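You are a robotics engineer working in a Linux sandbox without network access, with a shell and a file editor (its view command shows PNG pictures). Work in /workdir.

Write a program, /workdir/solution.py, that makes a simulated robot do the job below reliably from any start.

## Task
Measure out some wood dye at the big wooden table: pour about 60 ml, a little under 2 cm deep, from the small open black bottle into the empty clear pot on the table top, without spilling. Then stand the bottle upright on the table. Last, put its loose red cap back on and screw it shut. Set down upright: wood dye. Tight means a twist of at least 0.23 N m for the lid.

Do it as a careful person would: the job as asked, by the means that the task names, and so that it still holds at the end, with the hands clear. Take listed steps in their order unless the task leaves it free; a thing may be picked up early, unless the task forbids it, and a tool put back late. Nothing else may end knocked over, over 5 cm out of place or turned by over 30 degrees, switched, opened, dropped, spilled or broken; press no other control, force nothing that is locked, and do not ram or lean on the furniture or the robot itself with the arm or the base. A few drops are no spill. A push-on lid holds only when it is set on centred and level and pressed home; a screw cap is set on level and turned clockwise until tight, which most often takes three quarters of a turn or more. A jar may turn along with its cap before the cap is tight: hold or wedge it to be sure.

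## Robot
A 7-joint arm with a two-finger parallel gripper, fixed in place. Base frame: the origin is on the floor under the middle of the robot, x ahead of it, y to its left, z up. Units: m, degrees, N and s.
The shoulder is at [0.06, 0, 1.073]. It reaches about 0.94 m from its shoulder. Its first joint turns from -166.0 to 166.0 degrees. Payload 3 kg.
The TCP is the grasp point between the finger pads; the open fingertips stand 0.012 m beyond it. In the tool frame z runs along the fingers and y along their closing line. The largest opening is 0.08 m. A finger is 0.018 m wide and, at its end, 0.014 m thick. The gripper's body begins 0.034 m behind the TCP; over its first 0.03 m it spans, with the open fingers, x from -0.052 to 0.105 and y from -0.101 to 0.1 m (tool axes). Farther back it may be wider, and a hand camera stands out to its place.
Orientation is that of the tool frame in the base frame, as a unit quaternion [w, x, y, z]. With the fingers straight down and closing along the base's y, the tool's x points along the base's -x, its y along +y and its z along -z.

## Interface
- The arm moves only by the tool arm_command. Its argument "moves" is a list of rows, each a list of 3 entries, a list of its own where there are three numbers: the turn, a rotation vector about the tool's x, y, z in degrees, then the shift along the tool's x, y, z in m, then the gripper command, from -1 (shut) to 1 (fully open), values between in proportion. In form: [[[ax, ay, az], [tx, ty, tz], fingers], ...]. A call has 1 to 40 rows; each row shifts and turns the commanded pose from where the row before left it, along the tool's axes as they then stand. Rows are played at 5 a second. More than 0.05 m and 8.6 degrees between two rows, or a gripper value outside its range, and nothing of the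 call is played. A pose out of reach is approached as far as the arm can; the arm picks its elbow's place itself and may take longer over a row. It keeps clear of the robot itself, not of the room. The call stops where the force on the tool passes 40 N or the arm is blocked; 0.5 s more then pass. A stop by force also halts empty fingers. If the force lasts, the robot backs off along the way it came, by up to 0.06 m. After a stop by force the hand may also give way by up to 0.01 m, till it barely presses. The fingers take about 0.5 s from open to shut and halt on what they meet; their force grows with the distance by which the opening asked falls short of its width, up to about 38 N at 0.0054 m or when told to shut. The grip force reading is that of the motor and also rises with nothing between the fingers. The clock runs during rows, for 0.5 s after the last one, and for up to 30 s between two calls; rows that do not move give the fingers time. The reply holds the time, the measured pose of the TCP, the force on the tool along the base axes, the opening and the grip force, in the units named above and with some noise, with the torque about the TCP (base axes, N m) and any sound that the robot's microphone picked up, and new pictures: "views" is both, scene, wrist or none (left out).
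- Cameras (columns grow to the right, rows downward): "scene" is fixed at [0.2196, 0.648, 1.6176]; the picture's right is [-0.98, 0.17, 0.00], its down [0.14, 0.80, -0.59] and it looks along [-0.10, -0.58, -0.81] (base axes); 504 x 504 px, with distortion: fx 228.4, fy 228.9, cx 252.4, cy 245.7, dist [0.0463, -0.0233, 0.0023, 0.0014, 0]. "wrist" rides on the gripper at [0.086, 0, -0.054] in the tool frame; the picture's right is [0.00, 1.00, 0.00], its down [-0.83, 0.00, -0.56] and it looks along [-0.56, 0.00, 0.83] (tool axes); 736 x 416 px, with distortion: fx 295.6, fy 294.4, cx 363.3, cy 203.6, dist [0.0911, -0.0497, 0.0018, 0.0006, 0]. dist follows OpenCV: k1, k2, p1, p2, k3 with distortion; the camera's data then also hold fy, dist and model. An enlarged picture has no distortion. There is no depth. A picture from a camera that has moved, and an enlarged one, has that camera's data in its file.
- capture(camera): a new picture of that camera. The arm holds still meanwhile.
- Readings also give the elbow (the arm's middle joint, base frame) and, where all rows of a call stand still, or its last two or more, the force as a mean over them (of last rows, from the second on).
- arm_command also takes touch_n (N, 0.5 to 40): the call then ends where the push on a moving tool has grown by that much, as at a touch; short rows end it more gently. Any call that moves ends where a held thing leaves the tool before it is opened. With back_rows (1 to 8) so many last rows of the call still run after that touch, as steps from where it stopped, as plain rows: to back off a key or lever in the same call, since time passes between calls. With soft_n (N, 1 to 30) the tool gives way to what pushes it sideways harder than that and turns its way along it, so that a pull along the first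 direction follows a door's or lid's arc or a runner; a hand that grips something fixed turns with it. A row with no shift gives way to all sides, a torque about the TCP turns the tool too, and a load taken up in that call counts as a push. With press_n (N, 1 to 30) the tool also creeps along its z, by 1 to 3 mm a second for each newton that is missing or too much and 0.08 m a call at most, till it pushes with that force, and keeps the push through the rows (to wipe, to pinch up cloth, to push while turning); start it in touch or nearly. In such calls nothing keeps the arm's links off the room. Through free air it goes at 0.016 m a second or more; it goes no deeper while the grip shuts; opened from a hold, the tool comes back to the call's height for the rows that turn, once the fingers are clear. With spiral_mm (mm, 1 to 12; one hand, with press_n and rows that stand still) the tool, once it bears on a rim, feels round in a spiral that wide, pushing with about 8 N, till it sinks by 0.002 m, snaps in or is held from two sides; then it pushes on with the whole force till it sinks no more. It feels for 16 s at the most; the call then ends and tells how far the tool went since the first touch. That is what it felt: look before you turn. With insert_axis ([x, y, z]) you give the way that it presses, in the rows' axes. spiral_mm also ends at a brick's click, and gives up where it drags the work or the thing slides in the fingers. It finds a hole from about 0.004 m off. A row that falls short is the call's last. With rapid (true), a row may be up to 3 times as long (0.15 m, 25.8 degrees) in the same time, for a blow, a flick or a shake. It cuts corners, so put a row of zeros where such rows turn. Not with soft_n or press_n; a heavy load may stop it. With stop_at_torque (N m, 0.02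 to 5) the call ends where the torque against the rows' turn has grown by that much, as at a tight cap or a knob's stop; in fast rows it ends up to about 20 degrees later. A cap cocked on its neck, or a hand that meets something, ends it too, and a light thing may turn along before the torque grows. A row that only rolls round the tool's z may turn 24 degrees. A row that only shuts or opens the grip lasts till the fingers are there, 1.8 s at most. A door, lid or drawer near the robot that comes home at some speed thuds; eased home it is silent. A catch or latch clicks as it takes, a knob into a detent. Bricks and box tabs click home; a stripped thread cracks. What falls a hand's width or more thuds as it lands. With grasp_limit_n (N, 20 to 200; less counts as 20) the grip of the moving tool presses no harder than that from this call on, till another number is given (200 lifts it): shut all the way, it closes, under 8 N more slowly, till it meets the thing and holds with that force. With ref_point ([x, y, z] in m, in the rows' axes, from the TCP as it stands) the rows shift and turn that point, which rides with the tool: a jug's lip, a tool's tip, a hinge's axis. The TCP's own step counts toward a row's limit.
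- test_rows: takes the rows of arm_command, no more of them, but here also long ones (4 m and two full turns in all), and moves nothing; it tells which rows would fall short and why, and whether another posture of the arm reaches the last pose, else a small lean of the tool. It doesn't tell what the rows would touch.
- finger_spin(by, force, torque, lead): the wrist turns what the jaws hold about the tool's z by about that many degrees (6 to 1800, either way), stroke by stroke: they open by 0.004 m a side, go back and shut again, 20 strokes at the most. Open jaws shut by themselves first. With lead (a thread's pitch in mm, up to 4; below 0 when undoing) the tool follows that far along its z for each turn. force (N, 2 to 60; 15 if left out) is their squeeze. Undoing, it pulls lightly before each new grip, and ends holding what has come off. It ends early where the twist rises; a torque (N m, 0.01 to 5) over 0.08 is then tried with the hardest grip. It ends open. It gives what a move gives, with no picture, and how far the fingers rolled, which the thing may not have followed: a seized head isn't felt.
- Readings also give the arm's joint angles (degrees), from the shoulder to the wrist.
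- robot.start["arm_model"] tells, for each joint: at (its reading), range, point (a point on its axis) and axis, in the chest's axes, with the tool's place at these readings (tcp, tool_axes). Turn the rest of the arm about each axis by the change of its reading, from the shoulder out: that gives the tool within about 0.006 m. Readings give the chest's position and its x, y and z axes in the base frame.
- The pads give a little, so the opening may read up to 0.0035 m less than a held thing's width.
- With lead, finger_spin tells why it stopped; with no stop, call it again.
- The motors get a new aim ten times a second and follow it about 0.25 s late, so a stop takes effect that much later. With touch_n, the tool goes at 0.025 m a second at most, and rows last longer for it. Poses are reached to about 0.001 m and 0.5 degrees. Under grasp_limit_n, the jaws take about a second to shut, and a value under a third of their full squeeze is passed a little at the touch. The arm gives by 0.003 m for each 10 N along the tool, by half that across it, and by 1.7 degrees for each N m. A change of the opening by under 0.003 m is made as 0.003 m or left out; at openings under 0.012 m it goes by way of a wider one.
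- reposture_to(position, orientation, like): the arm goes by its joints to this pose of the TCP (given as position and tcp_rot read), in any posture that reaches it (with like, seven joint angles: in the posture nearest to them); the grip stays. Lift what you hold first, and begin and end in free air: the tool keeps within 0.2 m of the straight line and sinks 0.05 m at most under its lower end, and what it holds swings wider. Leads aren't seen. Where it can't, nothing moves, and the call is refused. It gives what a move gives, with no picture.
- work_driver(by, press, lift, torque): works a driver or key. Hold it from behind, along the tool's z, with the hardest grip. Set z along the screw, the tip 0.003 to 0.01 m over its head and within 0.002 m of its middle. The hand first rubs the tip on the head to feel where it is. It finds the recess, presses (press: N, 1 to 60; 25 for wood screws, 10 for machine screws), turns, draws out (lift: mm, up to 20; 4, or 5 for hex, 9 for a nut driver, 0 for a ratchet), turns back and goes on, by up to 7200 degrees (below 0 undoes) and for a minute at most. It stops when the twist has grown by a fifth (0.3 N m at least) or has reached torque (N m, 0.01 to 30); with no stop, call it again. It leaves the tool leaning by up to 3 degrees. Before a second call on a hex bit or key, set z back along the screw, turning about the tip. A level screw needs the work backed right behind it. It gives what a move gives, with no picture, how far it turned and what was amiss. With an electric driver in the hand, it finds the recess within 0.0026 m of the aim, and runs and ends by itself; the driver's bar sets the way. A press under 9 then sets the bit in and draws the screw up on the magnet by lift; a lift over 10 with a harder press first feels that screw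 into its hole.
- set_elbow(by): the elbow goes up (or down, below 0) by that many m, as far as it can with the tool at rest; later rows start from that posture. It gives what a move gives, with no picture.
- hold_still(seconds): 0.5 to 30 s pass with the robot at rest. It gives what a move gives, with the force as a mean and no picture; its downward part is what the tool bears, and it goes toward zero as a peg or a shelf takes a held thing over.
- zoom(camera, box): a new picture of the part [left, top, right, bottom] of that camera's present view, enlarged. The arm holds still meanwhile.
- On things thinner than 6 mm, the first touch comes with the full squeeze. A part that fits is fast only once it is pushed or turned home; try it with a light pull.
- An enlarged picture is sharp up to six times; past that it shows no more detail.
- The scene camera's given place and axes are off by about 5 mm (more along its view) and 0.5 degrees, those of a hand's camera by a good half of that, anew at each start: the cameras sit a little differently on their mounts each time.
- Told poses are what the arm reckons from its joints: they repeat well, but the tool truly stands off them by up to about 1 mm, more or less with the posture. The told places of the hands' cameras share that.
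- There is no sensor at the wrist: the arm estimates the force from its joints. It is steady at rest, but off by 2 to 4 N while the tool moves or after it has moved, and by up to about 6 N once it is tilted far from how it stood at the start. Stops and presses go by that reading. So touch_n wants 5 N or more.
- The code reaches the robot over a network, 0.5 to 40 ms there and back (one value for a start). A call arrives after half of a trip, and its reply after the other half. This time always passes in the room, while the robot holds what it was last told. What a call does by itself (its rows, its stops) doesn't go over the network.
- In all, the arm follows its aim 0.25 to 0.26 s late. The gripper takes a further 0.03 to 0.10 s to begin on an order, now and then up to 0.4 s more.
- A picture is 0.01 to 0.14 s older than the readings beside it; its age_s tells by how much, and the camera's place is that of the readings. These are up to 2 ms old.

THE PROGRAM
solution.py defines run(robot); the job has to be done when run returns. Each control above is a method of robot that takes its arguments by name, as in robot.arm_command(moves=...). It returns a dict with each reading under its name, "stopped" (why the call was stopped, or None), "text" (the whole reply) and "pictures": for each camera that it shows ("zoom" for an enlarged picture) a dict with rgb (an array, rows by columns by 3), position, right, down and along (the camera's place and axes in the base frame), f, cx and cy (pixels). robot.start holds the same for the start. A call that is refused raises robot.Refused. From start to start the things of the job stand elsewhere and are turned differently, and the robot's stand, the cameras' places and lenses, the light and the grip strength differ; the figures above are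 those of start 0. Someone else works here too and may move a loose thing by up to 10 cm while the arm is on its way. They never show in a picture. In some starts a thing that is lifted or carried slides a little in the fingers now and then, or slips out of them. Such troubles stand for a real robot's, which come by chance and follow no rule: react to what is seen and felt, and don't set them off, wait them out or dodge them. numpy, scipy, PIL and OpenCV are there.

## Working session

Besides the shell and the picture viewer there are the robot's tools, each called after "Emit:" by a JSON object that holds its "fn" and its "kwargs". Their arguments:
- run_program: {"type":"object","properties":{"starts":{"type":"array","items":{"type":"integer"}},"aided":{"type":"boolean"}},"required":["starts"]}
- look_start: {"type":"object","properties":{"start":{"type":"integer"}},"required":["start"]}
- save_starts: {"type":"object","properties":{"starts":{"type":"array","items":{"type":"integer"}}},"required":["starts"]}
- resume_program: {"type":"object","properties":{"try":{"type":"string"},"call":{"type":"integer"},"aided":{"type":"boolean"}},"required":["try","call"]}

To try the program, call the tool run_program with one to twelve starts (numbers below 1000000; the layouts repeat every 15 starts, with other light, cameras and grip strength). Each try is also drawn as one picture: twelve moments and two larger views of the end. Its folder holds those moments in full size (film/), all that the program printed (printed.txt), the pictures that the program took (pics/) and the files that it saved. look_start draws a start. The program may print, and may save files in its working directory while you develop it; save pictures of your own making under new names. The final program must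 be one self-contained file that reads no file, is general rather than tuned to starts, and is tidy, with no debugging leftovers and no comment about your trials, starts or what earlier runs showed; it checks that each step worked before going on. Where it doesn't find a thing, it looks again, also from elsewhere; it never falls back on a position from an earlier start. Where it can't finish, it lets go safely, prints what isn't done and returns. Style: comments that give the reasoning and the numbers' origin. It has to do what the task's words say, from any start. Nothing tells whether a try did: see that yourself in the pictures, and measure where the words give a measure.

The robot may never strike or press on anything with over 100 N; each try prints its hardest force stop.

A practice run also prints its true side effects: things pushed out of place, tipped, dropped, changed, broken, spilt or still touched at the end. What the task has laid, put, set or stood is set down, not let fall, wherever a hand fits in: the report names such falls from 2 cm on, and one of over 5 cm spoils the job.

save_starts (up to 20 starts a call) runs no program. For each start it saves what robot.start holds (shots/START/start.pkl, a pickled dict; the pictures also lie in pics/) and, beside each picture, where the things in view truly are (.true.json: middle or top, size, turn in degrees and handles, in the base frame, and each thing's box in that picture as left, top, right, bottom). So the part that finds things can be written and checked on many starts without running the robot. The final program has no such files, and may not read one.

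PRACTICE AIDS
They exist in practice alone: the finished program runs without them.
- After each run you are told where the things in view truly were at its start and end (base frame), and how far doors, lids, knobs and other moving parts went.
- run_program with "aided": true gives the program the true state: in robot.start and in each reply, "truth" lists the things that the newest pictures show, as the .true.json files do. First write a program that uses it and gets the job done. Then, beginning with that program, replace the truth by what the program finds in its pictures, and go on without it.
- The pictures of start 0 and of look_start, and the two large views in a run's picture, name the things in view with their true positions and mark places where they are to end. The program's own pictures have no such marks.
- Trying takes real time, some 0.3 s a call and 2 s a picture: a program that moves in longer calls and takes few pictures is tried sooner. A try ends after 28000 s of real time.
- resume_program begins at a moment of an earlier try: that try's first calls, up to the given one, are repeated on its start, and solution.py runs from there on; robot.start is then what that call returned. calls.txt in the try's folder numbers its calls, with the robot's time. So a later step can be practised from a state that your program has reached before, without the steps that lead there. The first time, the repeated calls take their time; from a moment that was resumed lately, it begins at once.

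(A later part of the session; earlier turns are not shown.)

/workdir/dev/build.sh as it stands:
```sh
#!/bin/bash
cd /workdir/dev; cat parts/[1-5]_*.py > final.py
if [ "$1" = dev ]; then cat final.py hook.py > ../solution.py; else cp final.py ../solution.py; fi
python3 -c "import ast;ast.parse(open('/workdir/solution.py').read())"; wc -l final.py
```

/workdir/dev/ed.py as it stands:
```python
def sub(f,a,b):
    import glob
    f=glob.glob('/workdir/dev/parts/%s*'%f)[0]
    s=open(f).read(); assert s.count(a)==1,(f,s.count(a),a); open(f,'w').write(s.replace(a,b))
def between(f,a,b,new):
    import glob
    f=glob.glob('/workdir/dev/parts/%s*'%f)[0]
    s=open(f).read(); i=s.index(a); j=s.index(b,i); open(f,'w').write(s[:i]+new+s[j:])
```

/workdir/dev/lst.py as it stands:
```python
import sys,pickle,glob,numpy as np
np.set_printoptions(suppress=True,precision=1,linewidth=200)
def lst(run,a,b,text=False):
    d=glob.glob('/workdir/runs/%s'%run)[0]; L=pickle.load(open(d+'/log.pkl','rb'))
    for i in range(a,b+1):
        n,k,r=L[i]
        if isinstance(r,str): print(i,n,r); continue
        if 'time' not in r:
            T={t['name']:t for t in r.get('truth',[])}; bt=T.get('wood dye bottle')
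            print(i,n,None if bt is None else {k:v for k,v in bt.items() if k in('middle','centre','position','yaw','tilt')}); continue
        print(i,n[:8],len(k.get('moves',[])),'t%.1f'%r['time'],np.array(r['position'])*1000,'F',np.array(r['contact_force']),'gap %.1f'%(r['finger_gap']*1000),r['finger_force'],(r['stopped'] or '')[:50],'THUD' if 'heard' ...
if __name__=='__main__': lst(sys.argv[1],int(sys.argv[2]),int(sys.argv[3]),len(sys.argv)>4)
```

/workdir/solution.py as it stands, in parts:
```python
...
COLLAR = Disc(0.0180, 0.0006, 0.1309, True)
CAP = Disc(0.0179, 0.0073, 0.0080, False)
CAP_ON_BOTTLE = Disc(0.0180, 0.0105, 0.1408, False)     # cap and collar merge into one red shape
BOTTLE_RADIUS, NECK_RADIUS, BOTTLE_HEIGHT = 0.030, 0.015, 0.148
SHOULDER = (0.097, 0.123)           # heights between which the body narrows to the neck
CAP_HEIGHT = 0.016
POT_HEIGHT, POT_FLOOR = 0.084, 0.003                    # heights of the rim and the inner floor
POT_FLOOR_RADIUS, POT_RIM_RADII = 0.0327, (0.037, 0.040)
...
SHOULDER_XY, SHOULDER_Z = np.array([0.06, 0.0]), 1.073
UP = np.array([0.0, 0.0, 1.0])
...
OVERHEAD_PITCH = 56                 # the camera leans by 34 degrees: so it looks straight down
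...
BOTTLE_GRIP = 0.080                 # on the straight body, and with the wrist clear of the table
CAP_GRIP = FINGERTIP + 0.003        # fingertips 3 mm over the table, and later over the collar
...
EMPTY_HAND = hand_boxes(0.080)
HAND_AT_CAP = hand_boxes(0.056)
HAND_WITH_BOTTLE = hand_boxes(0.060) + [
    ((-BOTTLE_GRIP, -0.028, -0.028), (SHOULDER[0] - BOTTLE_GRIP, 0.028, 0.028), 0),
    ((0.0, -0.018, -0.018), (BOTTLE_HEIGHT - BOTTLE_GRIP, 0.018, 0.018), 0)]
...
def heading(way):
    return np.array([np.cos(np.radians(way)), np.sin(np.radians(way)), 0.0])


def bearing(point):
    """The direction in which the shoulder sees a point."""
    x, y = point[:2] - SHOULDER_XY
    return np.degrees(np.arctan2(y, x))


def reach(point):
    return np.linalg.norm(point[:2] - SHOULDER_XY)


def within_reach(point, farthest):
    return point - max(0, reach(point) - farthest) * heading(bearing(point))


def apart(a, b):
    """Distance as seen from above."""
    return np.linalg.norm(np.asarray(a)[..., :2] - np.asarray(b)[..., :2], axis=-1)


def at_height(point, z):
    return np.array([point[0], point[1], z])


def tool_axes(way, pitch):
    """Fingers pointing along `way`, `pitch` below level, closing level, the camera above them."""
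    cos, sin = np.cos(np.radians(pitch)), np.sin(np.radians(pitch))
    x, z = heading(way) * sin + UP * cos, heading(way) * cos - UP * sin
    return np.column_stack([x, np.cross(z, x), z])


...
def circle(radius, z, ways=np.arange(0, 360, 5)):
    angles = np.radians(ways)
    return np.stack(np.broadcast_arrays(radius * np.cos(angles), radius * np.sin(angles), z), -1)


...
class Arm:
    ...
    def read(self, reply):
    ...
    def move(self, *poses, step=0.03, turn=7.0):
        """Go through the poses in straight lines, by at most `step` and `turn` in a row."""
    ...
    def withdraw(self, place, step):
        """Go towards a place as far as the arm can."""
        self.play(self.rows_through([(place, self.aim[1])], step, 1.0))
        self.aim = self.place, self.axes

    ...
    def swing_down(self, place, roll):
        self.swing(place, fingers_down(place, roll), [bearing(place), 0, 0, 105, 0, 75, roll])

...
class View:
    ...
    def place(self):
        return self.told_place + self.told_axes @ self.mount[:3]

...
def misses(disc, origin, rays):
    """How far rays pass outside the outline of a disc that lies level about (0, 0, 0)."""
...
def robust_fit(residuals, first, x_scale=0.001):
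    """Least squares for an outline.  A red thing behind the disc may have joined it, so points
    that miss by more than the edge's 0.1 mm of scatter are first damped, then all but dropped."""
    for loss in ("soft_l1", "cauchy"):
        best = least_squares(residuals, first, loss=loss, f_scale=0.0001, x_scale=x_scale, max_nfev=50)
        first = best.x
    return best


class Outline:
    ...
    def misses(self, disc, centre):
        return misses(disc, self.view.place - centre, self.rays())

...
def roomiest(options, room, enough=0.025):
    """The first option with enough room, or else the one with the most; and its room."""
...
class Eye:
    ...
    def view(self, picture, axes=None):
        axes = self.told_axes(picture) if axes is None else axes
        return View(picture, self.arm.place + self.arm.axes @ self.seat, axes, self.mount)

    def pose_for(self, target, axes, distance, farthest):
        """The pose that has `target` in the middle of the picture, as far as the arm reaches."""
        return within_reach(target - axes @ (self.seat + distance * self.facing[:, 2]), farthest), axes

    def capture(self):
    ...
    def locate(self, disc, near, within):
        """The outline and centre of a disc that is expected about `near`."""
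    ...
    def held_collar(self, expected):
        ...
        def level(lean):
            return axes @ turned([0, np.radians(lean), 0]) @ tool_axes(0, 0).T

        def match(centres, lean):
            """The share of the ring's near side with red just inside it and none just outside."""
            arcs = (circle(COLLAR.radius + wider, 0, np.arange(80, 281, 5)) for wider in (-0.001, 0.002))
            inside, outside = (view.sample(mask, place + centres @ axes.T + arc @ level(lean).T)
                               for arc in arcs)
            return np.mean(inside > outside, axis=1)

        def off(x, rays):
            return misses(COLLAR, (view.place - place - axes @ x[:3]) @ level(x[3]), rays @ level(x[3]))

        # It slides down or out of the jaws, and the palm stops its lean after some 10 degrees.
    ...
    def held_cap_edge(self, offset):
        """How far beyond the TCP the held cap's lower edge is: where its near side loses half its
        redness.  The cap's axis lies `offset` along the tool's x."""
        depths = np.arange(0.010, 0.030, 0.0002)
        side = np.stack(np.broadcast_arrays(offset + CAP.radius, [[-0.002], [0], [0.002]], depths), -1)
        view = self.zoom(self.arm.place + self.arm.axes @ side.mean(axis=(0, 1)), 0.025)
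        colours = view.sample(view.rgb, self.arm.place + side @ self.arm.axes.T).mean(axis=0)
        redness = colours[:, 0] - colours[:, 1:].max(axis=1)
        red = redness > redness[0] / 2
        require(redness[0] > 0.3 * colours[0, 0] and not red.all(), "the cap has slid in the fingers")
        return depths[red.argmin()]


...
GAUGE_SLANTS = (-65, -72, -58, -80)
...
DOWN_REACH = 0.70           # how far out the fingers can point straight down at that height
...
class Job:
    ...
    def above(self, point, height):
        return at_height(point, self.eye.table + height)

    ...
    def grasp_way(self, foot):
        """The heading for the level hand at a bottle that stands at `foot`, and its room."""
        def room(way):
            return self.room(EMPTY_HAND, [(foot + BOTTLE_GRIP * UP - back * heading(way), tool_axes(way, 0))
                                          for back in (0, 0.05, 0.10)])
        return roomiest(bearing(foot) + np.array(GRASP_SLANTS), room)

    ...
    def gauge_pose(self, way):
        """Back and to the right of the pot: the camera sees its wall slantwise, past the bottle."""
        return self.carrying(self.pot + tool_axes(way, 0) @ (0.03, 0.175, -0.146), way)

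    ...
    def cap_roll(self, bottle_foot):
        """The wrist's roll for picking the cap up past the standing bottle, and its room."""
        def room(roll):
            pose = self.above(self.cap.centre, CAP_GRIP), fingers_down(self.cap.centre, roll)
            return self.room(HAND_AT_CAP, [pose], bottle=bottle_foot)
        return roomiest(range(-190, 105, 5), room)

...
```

```bash
cd /workdir; cat dev/parts/5_job.py
```

```text
# --------------------------------------------------------------------------------------- the job

# Headings of the level hand, counted from a thing's bearing, best first.  The arm holds its hand
# level this low only when it comes slantwise; beyond these ranges its elbow or wrist is at an end.
GRASP_SLANTS = (-35, -42, -28, -50, -58, -66, -74)
POUR_SLANTS = (-50, -58, -42, -66, -35, -74)
GAUGE_SLANTS = (-65, -72, -58, -80)

LEAST_ROOM = 0.003          # between hand and map, which draws things a few mm too fat anyway
FREE_AIR = 0.33             # over the table: changes of posture dip by up to 0.05
DOWN_REACH = 0.70           # how far out the fingers can point straight down at that height
WOUND_BACK = -195           # the last joint runs from -209 to 119 degrees
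HOVER = 0.045               # cap and collar are aimed at from the same height, so errors cancel
SAFE_TILT = 60              # the bottle keeps 280 ml here, which is all that its straight part takes
FIRST_TILT = 71             # from here on the camera sees the pot's floor past the neck
EMPTY_TILT = 99             # little but the shoulder's hollow is left to pour from
GIVE = 0.0006               # m of commanded depth per N of press, arm and pads together


class Job:
    def __init__(self, robot):
        self.robot = robot
        self.arm = Arm(robot)
        self.eye = Eye(self.arm)
        self.surveyed = False
        self.bottle = self.cap = self.pot = self.map = self.obstacles = self.ceiling = None
        self.carried = None                     # the mark of what is in the hand
        self.collar, self.lean = None, 0.0      # how the bottle sits in the hand
        self.cap_offset = 0.0                   # and how the cap does
        self.pot_floor = None                   # what the level is measured from
        self.pour_way = None
        self.poured, self.fill, self.tilt = 0.0, None, FIRST_TILT
        self.measured = False

    def above(self, point, height):
        return at_height(point, self.eye.table + height)

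    # ---- finding things

    def find_bottle(self):
        """Look from where the hand is, then from a ring of places round the robot, nearest first.
        Each look takes in some 70 degrees of that ring."""
        arm, eye = self.arm, self.eye
        bottle = eye.find(COLLAR, eye.capture())
        for way in sorted(range(-50, 111, 40), key=lambda way: abs(way - bearing(arm.place))):
            if not bottle:
                with suppress(self.robot.Refused):
                    arm.swing_down(np.append(SHOULDER_XY, SHOULDER_Z + 0.23) + 0.5 * heading(way), 0)
                    bottle = eye.find(COLLAR, eye.capture())
        require(bottle, "the open bottle is not to be seen")
        return bottle

    def look_down_on(self, point, first=False):
        """An overhead view.  From 0.42 it takes in a metre of the table; the fingers hide its near
        side, so the camera stays a little short of the point."""
        way = bearing(point) - 15
        pose = self.eye.pose_for(point - 0.04 * heading(way), tool_axes(way, OVERHEAD_PITCH), 0.42, 0.80)
        if first:
            self.arm.swing_overhead(*pose)
        else:
            self.arm.move(pose)
        return self.eye.capture()

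    def survey(self):
        """Find bottle, cap and pot, and map the table round them."""
        arm, eye = self.arm, self.eye
        if self.map is None:        # nothing has borne out the calibration yet
            eye = self.eye = Eye(arm)
        self.bottle, self.cap, pot = self.find_bottle(), None, None
        for roll in (50, -50):      # looks from two sides tell the mount's error from the bottle's place
            axes = fingers_down(self.bottle.centre, roll)
            place, _ = eye.pose_for(self.bottle.centre, axes, 0.30, DOWN_REACH)
            arm.swing_down(at_height(place, max(place[2], SHOULDER_Z + 0.12)), roll)   # one look may err
            with suppress(Setback):     # a finger or a taller thing may hide it from here
                eye.follow(self.bottle, 0.04)

        views = []
        way = bearing(self.bottle.centre) - 15
        for ahead, left in ((0, 0.12), (0, 0), (0, -0.12), (0, -0.26), (0.15, -0.15), (0.15, 0),
                            (0.15, 0.15), (0, 0.26), (-0.12, 0.12), (-0.12, -0.12)):
            point = self.bottle.foot + ahead * heading(way) + left * heading(way + 90)
            views.append(self.look_down_on(point, first=not views))
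            if len(views) <= 3:
                with suppress(Setback):
                    eye.follow(self.bottle, 0.012)
            self.cap = self.cap or eye.find(CAP, views[-1])
            if len(views) >= 3:
                pot = find_pot(views, self.bottle.foot)
                if self.cap and pot is not None:
                    break
        require(len(self.bottle.outlines) >= 3, "the bottle is not where it was")
        require(self.cap, "the red cap is not to be seen")
        require(pot is not None, "the clear pot is not to be seen")

        views += [self.look_down_on(point) for point in np.linspace(self.bottle.foot, pot, 5)[1:]]
        self.pot, score = fit_pot(eye.zoom(pot + POT_HEIGHT / 2 * UP, 0.07), pot)
        require(score > 0.4, "the pot is not where it was")
        self.pot_floor = None

        # Bottle and cap are going to be moved, and the pot's glass gives false depths.
        self.map = HeightMap(views, (self.bottle.foot + self.pot) / 2,
                             without=[(self.bottle.foot, BOTTLE_RADIUS + 0.015),
                                      (self.cap.foot, CAP.radius + 0.010),
                                      (self.pot, POT_RIM_RADII[1] + 0.012)])
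        self.obstacles = self.map.obstacles()
        path = np.linspace(self.bottle.foot, self.pot, 8)
        near = apart(self.obstacles[:, None], path).min(axis=1) < 0.2
        tallest = self.obstacles[near, 2].max(initial=eye.table + BOTTLE_HEIGHT) - eye.table
        self.ceiling = tallest + 0.03       # what is carried goes over this
        self.surveyed = True

    def room(self, boxes, poses, bottle=None, pot=True):
        """The hand's clearance from the map, the pot, and the bottle if it stands at `bottle`."""
        points = [self.obstacles]
        if pot:
            points.append(upright_cylinder(self.pot, POT_RIM_RADII[1], POT_HEIGHT))
        if bottle is not None:
            points.append(upright_cylinder(bottle, BOTTLE_RADIUS, BOTTLE_HEIGHT))
        return clearance(np.concatenate(points), boxes, poses)

    # ---- handling the bottle

    def grasp_way(self, foot):
        """The heading for the level hand at a bottle that stands at `foot`, and its room."""
        def room(way):
            return self.room(EMPTY_HAND, [(foot + BOTTLE_GRIP * UP - back * heading(way), tool_axes(way, 0))
                                          for back in (0, 0.05, 0.10)])
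        return roomiest(bearing(foot) + np.array(GRASP_SLANTS), room)

    def take_bottle(self):
        arm, eye = self.arm, self.eye
        way, room = self.grasp_way(self.bottle.foot)
        require(room > LEAST_ROOM, "there is no room for the hand at the bottle")
        axes = tool_axes(way, 0)

        def short_of_it(back, height):
            return self.above(self.bottle.centre - back * heading(way), height), axes

        arm.swing_level(*short_of_it(0.12, FREE_AIR))
        # A touch would tip the bottle before it is felt, so look before each step towards it.
        for back, height in ((0.11, 0.20), (0.10, BOTTLE_GRIP + 0.02), (0.05, BOTTLE_GRIP),
                             (0.002, BOTTLE_GRIP)):     # the palm stays 6 mm off the bottle
            arm.move(short_of_it(back, height), step=0.02)
            eye.follow(self.bottle, 0.008)
        self.collar, self.lean = (self.bottle.centre - arm.place) @ arm.axes, 0.0
        arm.fingers(SHUT)
        require(arm.holds(BOTTLE_RADIUS), "the fingers did not close on the bottle")
        self.carried = self.bottle
        arm.rise(arm.place[2] + 0.012, step=0.004)
        self.check_hold()       # it has come along
        arm.rise(eye.table + self.ceiling + BOTTLE_GRIP, step=0.02)
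        self.check_hold()

    def see_hold(self):
        """Measure how the bottle sits in the hand, and tell whether that worked."""
        seen = self.eye.held_collar(self.collar)
        if seen:
            self.collar, change = seen[0], seen[1] - self.lean
            self.lean += change if abs(change) > 1.5 else 0.3 * change      # less is mostly scatter
        return seen is not None

    def check_hold(self):
        require(self.see_hold(), "the bottle's collar is out of sight")
        slid = COLLAR.height - BOTTLE_GRIP - self.collar[0]     # past 0.01 the pads reach the shoulder
        require(self.arm.holds(BOTTLE_RADIUS) and slid < 0.010 and abs(self.lean) < 6,
                "the bottle has slid in the fingers")

    def carrying(self, foot, way, tilt=0):
        """The pose that puts the held bottle's foot there, with its mouth tilted towards `way`."""
        frame = tool_axes(way, tilt)
        axes = frame @ turned([0, -np.radians(self.lean), 0])
        return foot + COLLAR.height * frame[:, 0] - axes @ self.collar, axes

    def bottle_tilt(self):
        axis = self.arm.axes @ turned([0, np.radians(self.lean), 0])[:, 0]
        return np.degrees(np.arccos(min(axis[2], 1)))

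    def carry_to(self, pose):
        """Right the bottle, and take it over everything to above this pose."""
        arm = self.arm
        tilt = self.bottle_tilt()
        if tilt > 30:       # only pouring tips it so far
            arm.move(*[self.pour_pose(self.pour_way, less) for less in np.linspace(tilt, 0, 7)[1:]],
                     step=0.02, turn=4)
        z = self.eye.table + self.ceiling + BOTTLE_GRIP
        arm.rise(z, step=0.02)
        arm.move((at_height(pose[0], max(z, pose[0][2])), pose[1]), step=0.02, turn=4)

    def choose_spot(self):
        """Where to stand the bottle: near where it stood, on bare wood well inside the edge, since
        it is pressed on and wanders while its cap is tightened, and out of the way to the cap."""
        spots = self.map.free_spots(BOTTLE_RADIUS + 0.022, [(self.pot, POT_RIM_RADII[1]),
                                                            (self.cap.foot, CAP.radius + 0.015)])
        spots = sorted((spot for spot in spots if 0.45 < reach(spot) < DOWN_REACH + 0.04),
                       key=lambda spot: apart(spot, self.bottle.foot) + 2 * max(0, reach(spot) - DOWN_REACH))

        def room(spot):
            screwing = [(self.above(spot, BOTTLE_HEIGHT), tool_axes(way, 90)) for way in range(0, 360, 45)]
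            return min(self.grasp_way(spot)[1], self.cap_roll(spot)[1], self.room(HAND_AT_CAP, screwing))

        spot, most = roomiest(spots[:40], room, enough=0.010)
        return self.above(spot if most > LEAST_ROOM else self.bottle.foot, 0)

    def stand_bottle(self, spot):
        arm, eye = self.arm, self.eye
        way, _ = self.grasp_way(spot)
        if apart(arm.place, spot) > 0.015:
            self.carry_to(self.carrying(spot, way))
        unsure = 0 if self.see_hold() else 0.07     # it may then hang as low as by its neck
        place, axes = self.carrying(spot, way)
        arm.move((at_height(place, arm.aim[0][2]), axes))
        if arm.touch_down(place[2] + 0.012 + unsure, step=0.005, force=10):
            self.map.covered |= apart(self.map.grid, spot) < BOTTLE_RADIUS
            raise Setback("something is in the way under the bottle")
        require(arm.touch_down(place[2] - 0.010), "the bottle does not reach the table")
        self.carried = None
        arm.release(OPEN)
        arm.move((arm.aim[0] - 0.06 * heading(way), arm.aim[1]), step=0.015)
        self.bottle = Mark(COLLAR, self.above(spot, COLLAR.height))
        eye.follow(self.bottle, 0.016)      # a collar at its full height: the bottle stands upright
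        arm.rise(eye.table + FREE_AIR)

    # ---- pouring

    def pour_pose(self, way, tilt):
        """The lip over the pot's middle, as low as the bottle's shoulder clears the rim by 15 mm."""
        over = np.interp(tilt, (0, 45, 60, 70, 85, 95), (0.24, 0.10, 0.056, 0.04, 0.025, 0.02))
        short = np.interp(tilt, (0, SAFE_TILT), (0.05, 0.003))
        lip = self.pot + (POT_HEIGHT + over) * UP - short * heading(way)
        return self.carrying(lip - tool_axes(way, tilt) @ (BOTTLE_HEIGHT, 0, NECK_RADIUS), way, tilt)

    def gauge_pose(self, way):
        """Back and to the right of the pot: the camera sees its wall slantwise, past the bottle."""
        return self.carrying(self.pot + tool_axes(way, 0) @ (0.03, 0.175, -0.146), way)

    def read_level(self, way):
        """Read the pot's meniscus, and tell whether there is one.  What is in the pot and what the
        bottle kept at its greatest tilt add up to its fill."""
        pose = self.gauge_pose(way)
        self.carry_to(pose)
        self.arm.move(pose, step=0.02)
        self.arm.wait(1.0)
        view = self.eye.zoom(self.pot + 0.036 * UP, 0.065)
        foot, score = fit_pot(view, self.pot)
        require(score > 0.28, "the pot is not where it was")    # 0.4 or more on it, 0.2 off it
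        if self.pot_floor is None:      # depths count from the floor's edge as this very view has it
            self.pot_floor, _ = fit_pot(view, foot, rim_weight=0)
        depth = liquid_depth(view, self.pot_floor)
        if depth is not None:
            self.poured = pot_ml(depth)
            self.fill = self.poured + kept_ml(self.tilt)
        return depth is not None

    def tip_to(self, tilt, seconds, turn):
        self.arm.move(self.pour_pose(self.pour_way, tilt), step=0.01, turn=turn)
        self.arm.wait(seconds)
        self.check_hold()       # a bottle that sags in the fingers is tilted less than the hand
        self.tilt = max(self.tilt, self.bottle_tilt())

    def pour(self):
        """Tip the bottle farther than before."""
        arm, way = self.arm, self.pour_way
        self.carry_to(self.pour_pose(way, 0))
        arm.move(*[self.pour_pose(way, tilt) for tilt in (15, 30, 45, SAFE_TILT)], step=0.02, turn=4)
        self.check_hold()
        _, score = fit_pot(self.eye.zoom(self.pot + POT_HEIGHT / 2 * UP, 0.07), self.pot)
        require(score > 0.2, "the pot is not where it was")
        arm.move(self.pour_pose(way, self.tilt - 2), step=0.01, turn=3)

        if self.fill is not None:
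            # The bottle empties down to what it keeps at its tilt; the last 3 ml are slow to come.
            rest = max(self.fill - WANTED_ML - 3, kept_ml(EMPTY_TILT + 1))
            self.tip_to(brentq(lambda tilt: kept_ml(tilt) - rest, 30, 110), 4.0, turn=0.7)
            return

        # The black bottle hides its fill, so feel for it.  A degree lets out 10 ml at the most, so
        # there are still under 60 ml in the pot if the first step that pours goes unseen.
        while self.tilt < EMPTY_TILT:
            self.tip_to(self.tilt + 2, 1.5, turn=1)
            if not looks_dry(self.eye.zoom(self.pot + POT_FLOOR * UP, 0.05), self.pot):
                break
        self.tip_to(self.tilt + 1.5, 3.0, turn=1)       # deep enough for a meniscus to show

    def pour_dye(self):
        """Pour and read the level in turn; once the fill is known, so is the tilt for the rest."""
        slants = bearing(self.pot) + np.array(POUR_SLANTS)
        self.pour_way, pour_room = roomiest(slants, lambda way: self.room(
            HAND_WITH_BOTTLE, [self.pour_pose(way, tilt) for tilt in range(0, 101, 10)], pot=False))
        gauge_way, gauge_room = roomiest(bearing(self.pot) + np.array(GAUGE_SLANTS),
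                                         lambda way: self.room(HAND_WITH_BOTTLE, [self.gauge_pose(way)]))
        require(min(pour_room, gauge_room) > LEAST_ROOM, "there is no room for the hand at the pot")

        self.read_level(gauge_way)
        while self.poured < WANTED_ML - TOLERANCE_ML:
            require(self.tilt < EMPTY_TILT, f"the bottle is empty after {self.poured:.0f} ml")
            self.pour()
            if not self.read_level(gauge_way) and self.fill is not None:
                print("The level in the pot can't be read; the amount is judged by the tilt alone.")
                return
        print(f"The pot holds {self.poured:.0f} ml.")

    # ---- the cap

    def cap_roll(self, bottle_foot):
        """The wrist's roll for picking the cap up past the standing bottle, and its room."""
        def room(roll):
            pose = self.above(self.cap.centre, CAP_GRIP), fingers_down(self.cap.centre, roll)
            return self.room(HAND_AT_CAP, [pose], bottle=bottle_foot)
        return roomiest(range(-190, 105, 5), room)

    def take_cap(self):
        arm, eye = self.arm, self.eye
        roll, room = self.cap_roll(self.bottle.foot)
        require(room > LEAST_ROOM, "there is no room for the hand at the cap")
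        axes = fingers_down(self.cap.centre, roll)
        arm.swing_down(within_reach(self.above(self.cap.centre, FREE_AIR), DOWN_REACH), roll)
        arm.grip = ROUND_CAP
        for height in (self.ceiling + 0.03, HOVER):
            arm.move((self.above(self.cap.centre, height), axes))
            centre = eye.follow(self.cap, 0.008)
        arm.move((self.above(centre, CAP_GRIP), axes), step=0.004)
        arm.fingers(SHUT)
        require(arm.holds(CAP.radius), "the fingers did not close on the cap")
        self.carried = self.cap
        # The jaws centre the cap between them; across them it stays where it lay.
        self.cap_offset = (centre - arm.place) @ arm.axes[:, 0]
        arm.rise(arm.place[2] + 0.012, step=0.004)
        arm.rise(eye.table + self.ceiling + CAP_GRIP + 0.01, step=0.02)
        require(arm.holds(CAP.radius), "the cap has slid in the fingers")

    def put_cap_back(self):
        arm = self.arm
        z = self.eye.table + self.ceiling + CAP_GRIP + 0.01
        arm.rise(z)
        arm.wind(at_height(self.cap.centre, z), self.cap_roll(self.bottle.foot)[0])
        if not arm.touch_down(self.eye.table + CAP_GRIP + 0.012, step=0.005, force=10):
            arm.touch_down(self.eye.table + CAP_GRIP - 0.005)
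        self.carried = None

    def seat_cap(self, shift):
        """Lower the cap over the neck, and tell whether it went on.  It has about 1 mm of play, so
        the collar is looked at from two opposite sides, where the camera's errors cancel."""
        arm, eye = self.arm, self.eye
        centres = []
        for roll in (WOUND_BACK + 180, WOUND_BACK):
            arm.wind(self.bottle.centre + HOVER * UP, roll)
            centres.append(eye.locate(COLLAR, self.bottle.centre, 0.006)[1])
        self.bottle = Mark(COLLAR, np.mean(centres, axis=0))

        edge = eye.held_cap_edge(self.cap_offset)
        require(edge < CAP_GRIP + 0.007, "the cap has slid in the fingers")
        axes, rim = arm.aim[1], eye.table + BOTTLE_HEIGHT
        over = self.bottle.centre - axes[:, 0] * (self.cap_offset + shift)
        arm.move((at_height(over, rim + edge + 0.003), axes), step=0.004)
        arm.touch_down(rim + edge - 0.016)
        # Set on properly, its edge sinks 10 mm past the rim, to where the thread begins.
        seated = arm.place[2] - eye.held_cap_edge(self.cap_offset) < rim - 0.005
        if not seated:
            arm.rise(self.bottle.centre[2] + HOVER, step=0.01)
        return seated

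    def look_at_capped_bottle(self):
        """Wind the wrist back over the capped bottle, and return the cap's centre."""
        arm, eye = self.arm, self.eye
        hover = BOTTLE_HEIGHT + HOVER
        arm.rise(eye.table + hover, step=0.01)
        arm.wind(self.above(self.bottle.centre, hover), WOUND_BACK)
        try:
            _, centre = eye.locate(CAP_ON_BOTTLE, self.above(self.bottle.centre, CAP_ON_BOTTLE.height), 0.015)
        except Setback:
            arm.rise(eye.table + FREE_AIR - 0.03)
            found = eye.find(CAP_ON_BOTTLE, eye.capture())
            require(found, "the capped bottle is not to be seen")
            arm.wind(self.above(found.centre, hover), WOUND_BACK)
            _, centre = eye.locate(CAP_ON_BOTTLE, found.centre, 0.008)
        self.bottle = Mark(COLLAR, self.above(centre, COLLAR.height))
        return centre

    def ease_off(self):
        """Take the press off before the fingers open, or the hand would spring down."""
        arm = self.arm
        if arm.push > 5:
            arm.screw(0, -GIVE * (arm.push - 2), 5)
        arm.aim = arm.place, arm.axes

    # ---- the steps; each can be begun anew after a setback

    def measure_out(self):
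        if not self.surveyed:
            self.survey()
        if not self.measured:
            self.take_bottle()
            self.pour_dye()
            self.measured = True
            self.stand_bottle(self.choose_spot())

    def put_cap_on(self):
        arm, eye = self.arm, self.eye
        if not self.surveyed:
            self.survey()
        if self.cap_roll(self.bottle.foot)[1] < LEAST_ROOM < self.cap_roll(None)[1]:
            self.take_bottle()      # it stands in the way
            self.stand_bottle(self.choose_spot())
        self.take_cap()
        arm.wind(at_height(self.bottle.centre, arm.aim[0][2]), WOUND_BACK + 180)
        eye.follow(self.bottle, 0.008)
        # The jaws centre the cap between them, so a miss mostly lies across them: try both sides.
        for shift in (0, 0, 0.001, -0.001, 0.002, -0.002):
            if self.seat_cap(shift):
                self.carried = None
                return
            print("The cap stood on the rim.")
        raise Setback("the cap does not go on the neck")

    def screw_down(self):
        """Run the cap down its thread, which is two thirds of a turn long and 2.7 mm deep.  If the
        hand does not sink with it, grip anew and repeat; the tightening then has the last word."""
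        arm = self.arm
        for _ in range(2):
            if not arm.holds(CAP.radius):
                centre = self.look_at_capped_bottle()
                arm.move((self.above(centre, BOTTLE_HEIGHT - 0.010 + CAP_GRIP), arm.aim[1]), step=0.004)
                arm.fingers(SHUT)
                require(arm.holds(CAP.radius), "the fingers did not close on the cap")
            before = arm.place[2]
            arm.screw(0, 0, 4, press_n=10)
            arm.screw(280, 0, 35, press_n=10)
            sunk = before - arm.place[2]
            self.ease_off()
            arm.release(ROUND_CAP)
            if sunk > 0.0015:
                return

    def tighten(self):
        """With one hand, the bottle can only be held by pressing it on the table: that resists
        0.0066 N m for each N, so 0.23 N m needs 35 N.  The cap would slide through the jaws under
        that, so the fingertips stand on its top.  They turn it while the press grows up to the
        arm's own limit of 40 N; when the bottle turns along then, the cap is at about 0.26 N m."""
        arm, table = self.arm, self.eye.table
        on_top = table + BOTTLE_HEIGHT + 0.004 + FINGERTIP
        firm = 0
        for _ in range(5):
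            centre = self.look_at_capped_bottle()
            arm.fingers(ON_CAP)
            arm.move((at_height(centre, on_top + 0.007), arm.aim[1]), step=0.004)
            require(arm.touch_down(on_top - 0.005), "the fingertips missed the cap")
            arm.screw(24, 0, 12, press_n=30)
            arm.screw(20, GIVE * (35 - arm.push), 8)
            # A resisting twist dies away at rest, which tells it from the reading's own error.
            twist = arm.twist
            if not arm.stopped:
                arm.wait(2.5)
            resisted = abs(twist - arm.twist) > 0.06
            if not arm.stopped:
                arm.screw(80, 0.010, 40)
            firm += resisted and bool(arm.stopped or arm.push > 37)
            self.ease_off()
            if firm == 2:       # a second stroke, centred anew, makes up for one that sat askew
                self.look_at_capped_bottle()
                return
        raise Setback("the cap does not get tight")

    # ---- setbacks

    def let_go(self):
        """Set down what is carried, and take the empty hand up into free air."""
        arm, table = self.arm, self.eye.table
        if self.carried and arm.gap > 0.01:
            if self.carried.disc is CAP:
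                self.put_cap_back()
            elif apart(arm.place, self.bottle.foot) < 0.015:
                self.stand_bottle(self.bottle.foot)
            else:
                self.stand_bottle(self.choose_spot())
        self.carried = None
        if self.ceiling is not None and arm.place[2] < table + FREE_AIR - 0.02:
            self.ease_off()
            if arm.grip == SHUT:
                arm.release(OPEN if arm.axes[2, 2] > -0.9 else ROUND_CAP)
            arm.withdraw(arm.place - 0.04 * arm.axes[:, 2], step=0.01)
            arm.withdraw(at_height(arm.place, max(arm.place[2], table + self.ceiling + 0.03)), step=0.02)
            arm.withdraw(within_reach(self.above(arm.place, FREE_AIR), DOWN_REACH), step=0.03)
            require(arm.place[2] > table + self.ceiling, "the hand does not come clear")
        arm.fingers(OPEN)

    def persist(self, step, tries):
        """Do a step, and after each setback clear the hand and begin it anew."""
        for attempt in range(tries):
            try:
                if attempt:
                    self.let_go()
                step()
                return True
            # The last three come of a picture that leaves nothing to reckon with.
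            except (Setback, self.robot.Refused, ValueError, IndexError, cv2.error) as trouble:
                print(f"Setback: {trouble}.")
                self.surveyed = False
        return False


def run(robot):
    job = Job(robot)
    steps = [(job.measure_out, 10, "measuring out the dye and standing the bottle"),
             (job.put_cap_on, 5, "putting the cap on"),
             (job.screw_down, 3, "screwing it down"),
             (job.tighten, 3, "tightening it")]
    while steps and job.persist(*steps[0][:2]):
        steps.pop(0)
    if not job.persist(job.let_go, 2):
        steps.append((None, 0, "taking the hand away"))
    print("Not done: " + "; ".join(step[2] for step in steps) + "." if steps else "Done.")
```

```bash
cd /workdir; dev/build.sh; awk 'length>102{print FILENAME": "FNR": "length}' dev/parts/*.py; python3 - <<'E'
import ast,re,collections
src=open('/workdir/solution.py').read()
t=ast.parse(src)
names=collections.Counter(re.findall(r'[A-Za-z_][A-Za-z_0-9]*',src))
for n in ast.walk(t):
    if isinstance(n,(ast.FunctionDef,ast.ClassDef)) and names[n.name]<2: print('unused',n.name)
    if isinstance(n,ast.Name) and isinstance(n.ctx,ast.Store) and names[n.id]<2: print('unused',n.id)
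    if isinstance(n,ast.Attribute) and isinstance(n.ctx,ast.Store) and names[n.attr]<2: print('unused',n.attr)
E
python3 -m pyflakes solution.py 2>&1 | head; grep -n -i "start\b\|trial\|run \|truth\|debug" solution.py; python3 dev/lst.py 039_start151 158 170 2>&1 | head -20
```

```text
1316 final.py
dev/parts/3_pictures.py: 86: 103
dev/parts/4_eye.py: 27: 103
dev/parts/4_eye.py: 117: 105
dev/parts/4_eye.py: 123: 104
dev/parts/4_eye.py: 145: 103
dev/parts/5_job.py: 57: 105
dev/parts/5_job.py: 70: 105
dev/parts/5_job.py: 73: 105
dev/parts/5_job.py: 126: 108
dev/parts/5_job.py: 164: 103
dev/parts/5_job.py: 195: 109
dev/parts/5_job.py: 198: 107
dev/parts/5_job.py: 199: 105
dev/parts/5_job.py: 290: 105
dev/parts/5_job.py: 369: 110
dev/parts/5_job.py: 422: 104
dev/parts/5_job.py: 481: 105
unused CAP_HEIGHT
python3.13: No module named pyflakes
130:    """Points of a level grid; the columns run along `along`."""
172:        self.read(robot.start)
252:        start, way = self.aim[0], np.degrees(np.arctan2(*self.aim[1][1::-1, 0]))
253:        turn = self.roll - roll + bearing(place) - bearing(start)
254:        self.move(*[(start + (place - start) * share, tool_axes(way + turn * share, 90))
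358:    run = bottom - top
359:    share = np.clip(-np.sum(top * run, 1) / (np.sum(run * run, 1) + 1e-12), 0, 1)
360:    nearest = top + run * share[:, None]
660:        self.lens = arm.robot.start["pictures"]["wrist"]
1221:        """Run the cap down its thread, which is two thirds of a turn long and 2.7 mm deep.  If the
158 hold_sti 0 t197.8 [391.6 221.5 984.4] F [-1.5  0.9 -2.5] gap 57.6 26.3  
159 hold_sti 0 t198.8 [391.6 221.5 984.4] F [-1.5  0.7 -2.4] gap 57.6 26.4  
160 zoom {'centre': [0.395, 0.219, 0.968], 'yaw': 125.0, 'tilt': 1}
161 arm_comm 8 t201.6 [ 391.6  221.6 1130. ] F [-1.8 -1.  -2.6] gap 57.6 26.2  
162 arm_comm 16 t205.3 [ 395.9  516.5 1130. ] F [ 1.2 -3.6 -0.4] gap 57.6 26.2  
163 hold_sti 0 t206.3 [ 396.2  516.7 1129.5] F [ 1.4 -3.4 -0.9] gap 57.6 25.8  
164 zoom {'centre': [0.4, 0.518, 1.108], 'yaw': -173.0, 'tilt': 0}
165 arm_comm 1 t207.2 [ 396.1  516.9 1129.5] F [ 1.1 -3.5 -0.7] gap 57.6 26.0  
166 arm_comm 31 t213.9 [394.5 516.  977.6] F [-0.2 -3.4  0.5] gap 57.6 25.1  
167 arm_comm 23 t217.5 [395.2 516.7 965.7] F [ 0.3 -1.8  2. ] gap 57.6 25.9 stopped in row 15: the force on the tool changed b 
168 arm_comm 1 t218.3 [395.2 516.7 965.7] F [ 0.3 -1.9  1.7] gap 57.6 26.3  
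169 arm_comm 1 t219.6 [395.2 516.7 965.7] F [-0.1 -2.1  1.4] gap 60.5 0.0  
170 arm_comm 1 t220.8 [395.2 516.7 965.7] F [-0.1 -2.   1.4] gap 63.7 0.0  
```

```bash
cd /workdir; cp -r dev/parts dev/parts_039; cat > /tmp/e.py <<'E'
exec(open('/workdir/dev/ed.py').read())
sub('1','CAP_HEIGHT = 0.016\n','')
sub('3','''        best = least_squares(residuals, first, loss=loss, f_scale=0.0001, x_scale=x_scale, max_nfev=50)
''','''        best = least_squares(residuals, first, loss=loss, f_scale=0.0001, x_scale=x_scale,
                             max_nfev=50)
''')
sub('4','''        return within_reach(target - axes @ (self.seat + distance * self.facing[:, 2]), farthest), axes
''','''        place = target - axes @ (self.seat + distance * self.facing[:, 2])
        return within_reach(place, farthest), axes
''')
sub('4','''            arcs = (circle(COLLAR.radius + wider, 0, np.arange(80, 281, 5)) for wider in (-0.001, 0.002))
''','''            arcs = (circle(COLLAR.radius + wider, 0, np.arange(80, 281, 5))
                    for wider in (-0.001, 0.002))
''')
sub('4','''            return misses(COLLAR, (view.place - place - axes @ x[:3]) @ level(x[3]), rays @ level(x[3]))
''','''            frame = level(x[3])
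            return misses(COLLAR, (view.place - place - axes @ x[:3]) @ frame, rays @ frame)
''')
sub('4','''        side = np.stack(np.broadcast_arrays(offset + CAP.radius, [[-0.002], [0], [0.002]], depths), -1)
''','''        across = [[-0.002], [0], [0.002]]
        side = np.stack(np.broadcast_arrays(offset + CAP.radius, across, depths), -1)
''')
sub('5','''        pose = self.eye.pose_for(point - 0.04 * heading(way), tool_axes(way, OVERHEAD_PITCH), 0.42, 0.80)
''','''        axes = tool_axes(way, OVERHEAD_PITCH)
        pose = self.eye.pose_for(point - 0.04 * heading(way), axes, 0.42, 0.80)
''')
sub('5','''        for roll in (50, -50):      # looks from two sides tell the mount's error from the bottle's place
''','''        # Looks from two sides tell the mount's error from the bottle's place.  Till then the
        # table's height rests on one look, so the hand stays high whatever that said.
        for roll in (50, -50):
''')
sub('5','''            arm.swing_down(at_height(place, max(place[2], SHOULDER_Z + 0.12)), roll)   # one look may err
''','''            arm.swing_down(at_height(place, max(place[2], SHOULDER_Z + 0.12)), roll)
''')
sub('5','''            return self.room(EMPTY_HAND, [(foot + BOTTLE_GRIP * UP - back * heading(way), tool_axes(way, 0))
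                                          for back in (0, 0.05, 0.10)])
''','''            places = [foot + BOTTLE_GRIP * UP - back * heading(way) for back in (0, 0.05, 0.10)]
            return self.room(EMPTY_HAND, [(place, tool_axes(way, 0)) for place in places])
''')
sub('5','''        slid = COLLAR.height - BOTTLE_GRIP - self.collar[0]     # past 0.01 the pads reach the shoulder
''','''        # Once it has slid by 0.01, the pads reach its shoulder.
        slid = COLLAR.height - BOTTLE_GRIP - self.collar[0]
''')
sub('5','''        spots = sorted((spot for spot in spots if 0.45 < reach(spot) < DOWN_REACH + 0.04),
                       key=lambda spot: apart(spot, self.bottle.foot) + 2 * max(0, reach(spot) - DOWN_REACH))

        def room(spot):
            screwing = [(self.above(spot, BOTTLE_HEIGHT), tool_axes(way, 90)) for way in range(0, 360, 45)]
            return min(self.grasp_way(spot)[1], self.cap_roll(spot)[1], self.room(HAND_AT_CAP, screwing))

        spot, most = roomiest(spots[:40], room, enough=0.010)
''','''        spots = [spot for spot in spots if 0.45 < reach(spot) < DOWN_REACH + 0.04]

        def cost(spot):
            return apart(spot, self.bottle.foot) + 2 * max(0, reach(spot) - DOWN_REACH)

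        def room(spot):
            neck = self.above(spot, BOTTLE_HEIGHT)
            screwing = [(neck, tool_axes(way, 90)) for way in range(0, 360, 45)]
            return min(self.grasp_way(spot)[1], self.cap_roll(spot)[1],
                       self.room(HAND_AT_CAP, screwing))

        spot, most = roomiest(sorted(spots, key=cost)[:40], room, enough=0.010)
''')
sub('5','''        gauge_way, gauge_room = roomiest(bearing(self.pot) + np.array(GAUGE_SLANTS),
                                         lambda way: self.room(HAND_WITH_BOTTLE, [self.gauge_pose(way)]))
''','''        slants = bearing(self.pot) + np.array(GAUGE_SLANTS)
        gauge_way, gauge_room = roomiest(slants, lambda way: self.room(
            HAND_WITH_BOTTLE, [self.gauge_pose(way)]))
''')
sub('5','''        try:
            _, centre = eye.locate(CAP_ON_BOTTLE, self.above(self.bottle.centre, CAP_ON_BOTTLE.height), 0.015)
''','''        expected = self.above(self.bottle.centre, CAP_ON_BOTTLE.height)
        try:
            _, centre = eye.locate(CAP_ON_BOTTLE, expected, 0.015)
''')
sub('5','''                arm.move((self.above(centre, BOTTLE_HEIGHT - 0.010 + CAP_GRIP), arm.aim[1]), step=0.004)
''','''                place = self.above(centre, BOTTLE_HEIGHT - 0.010 + CAP_GRIP)
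                arm.move((place, arm.aim[1]), step=0.004)
''')
sub('5','''            arm.withdraw(at_height(arm.place, max(arm.place[2], table + self.ceiling + 0.03)), step=0.02)
''','''            over_all = max(arm.place[2], table + self.ceiling + 0.03)
            arm.withdraw(at_height(arm.place, over_all), step=0.02)
''')
E
python3 /tmp/e.py && dev/build.sh; awk 'length>102{print FILENAME": "FNR": "length}' dev/parts/*.py; diff -r dev/parts_039 dev/parts | grep -c '^[<>]'; tail -5 solution.py; python3 -c "
import importlib.util,sys
s=importlib.util.spec_from_file_location('s','/workdir/solution.py');m=importlib.util.module_from_spec(s);s.loader.exec_module(m);print('ok')"
```

```text
1332 final.py
60
    while steps and job.persist(*steps[0][:2]):
        steps.pop(0)
    if not job.persist(job.let_go, 2):
        steps.append((None, 0, "taking the hand away"))
    print("Not done: " + "; ".join(step[2] for step in steps) + "." if steps else "Done.")
ok
```

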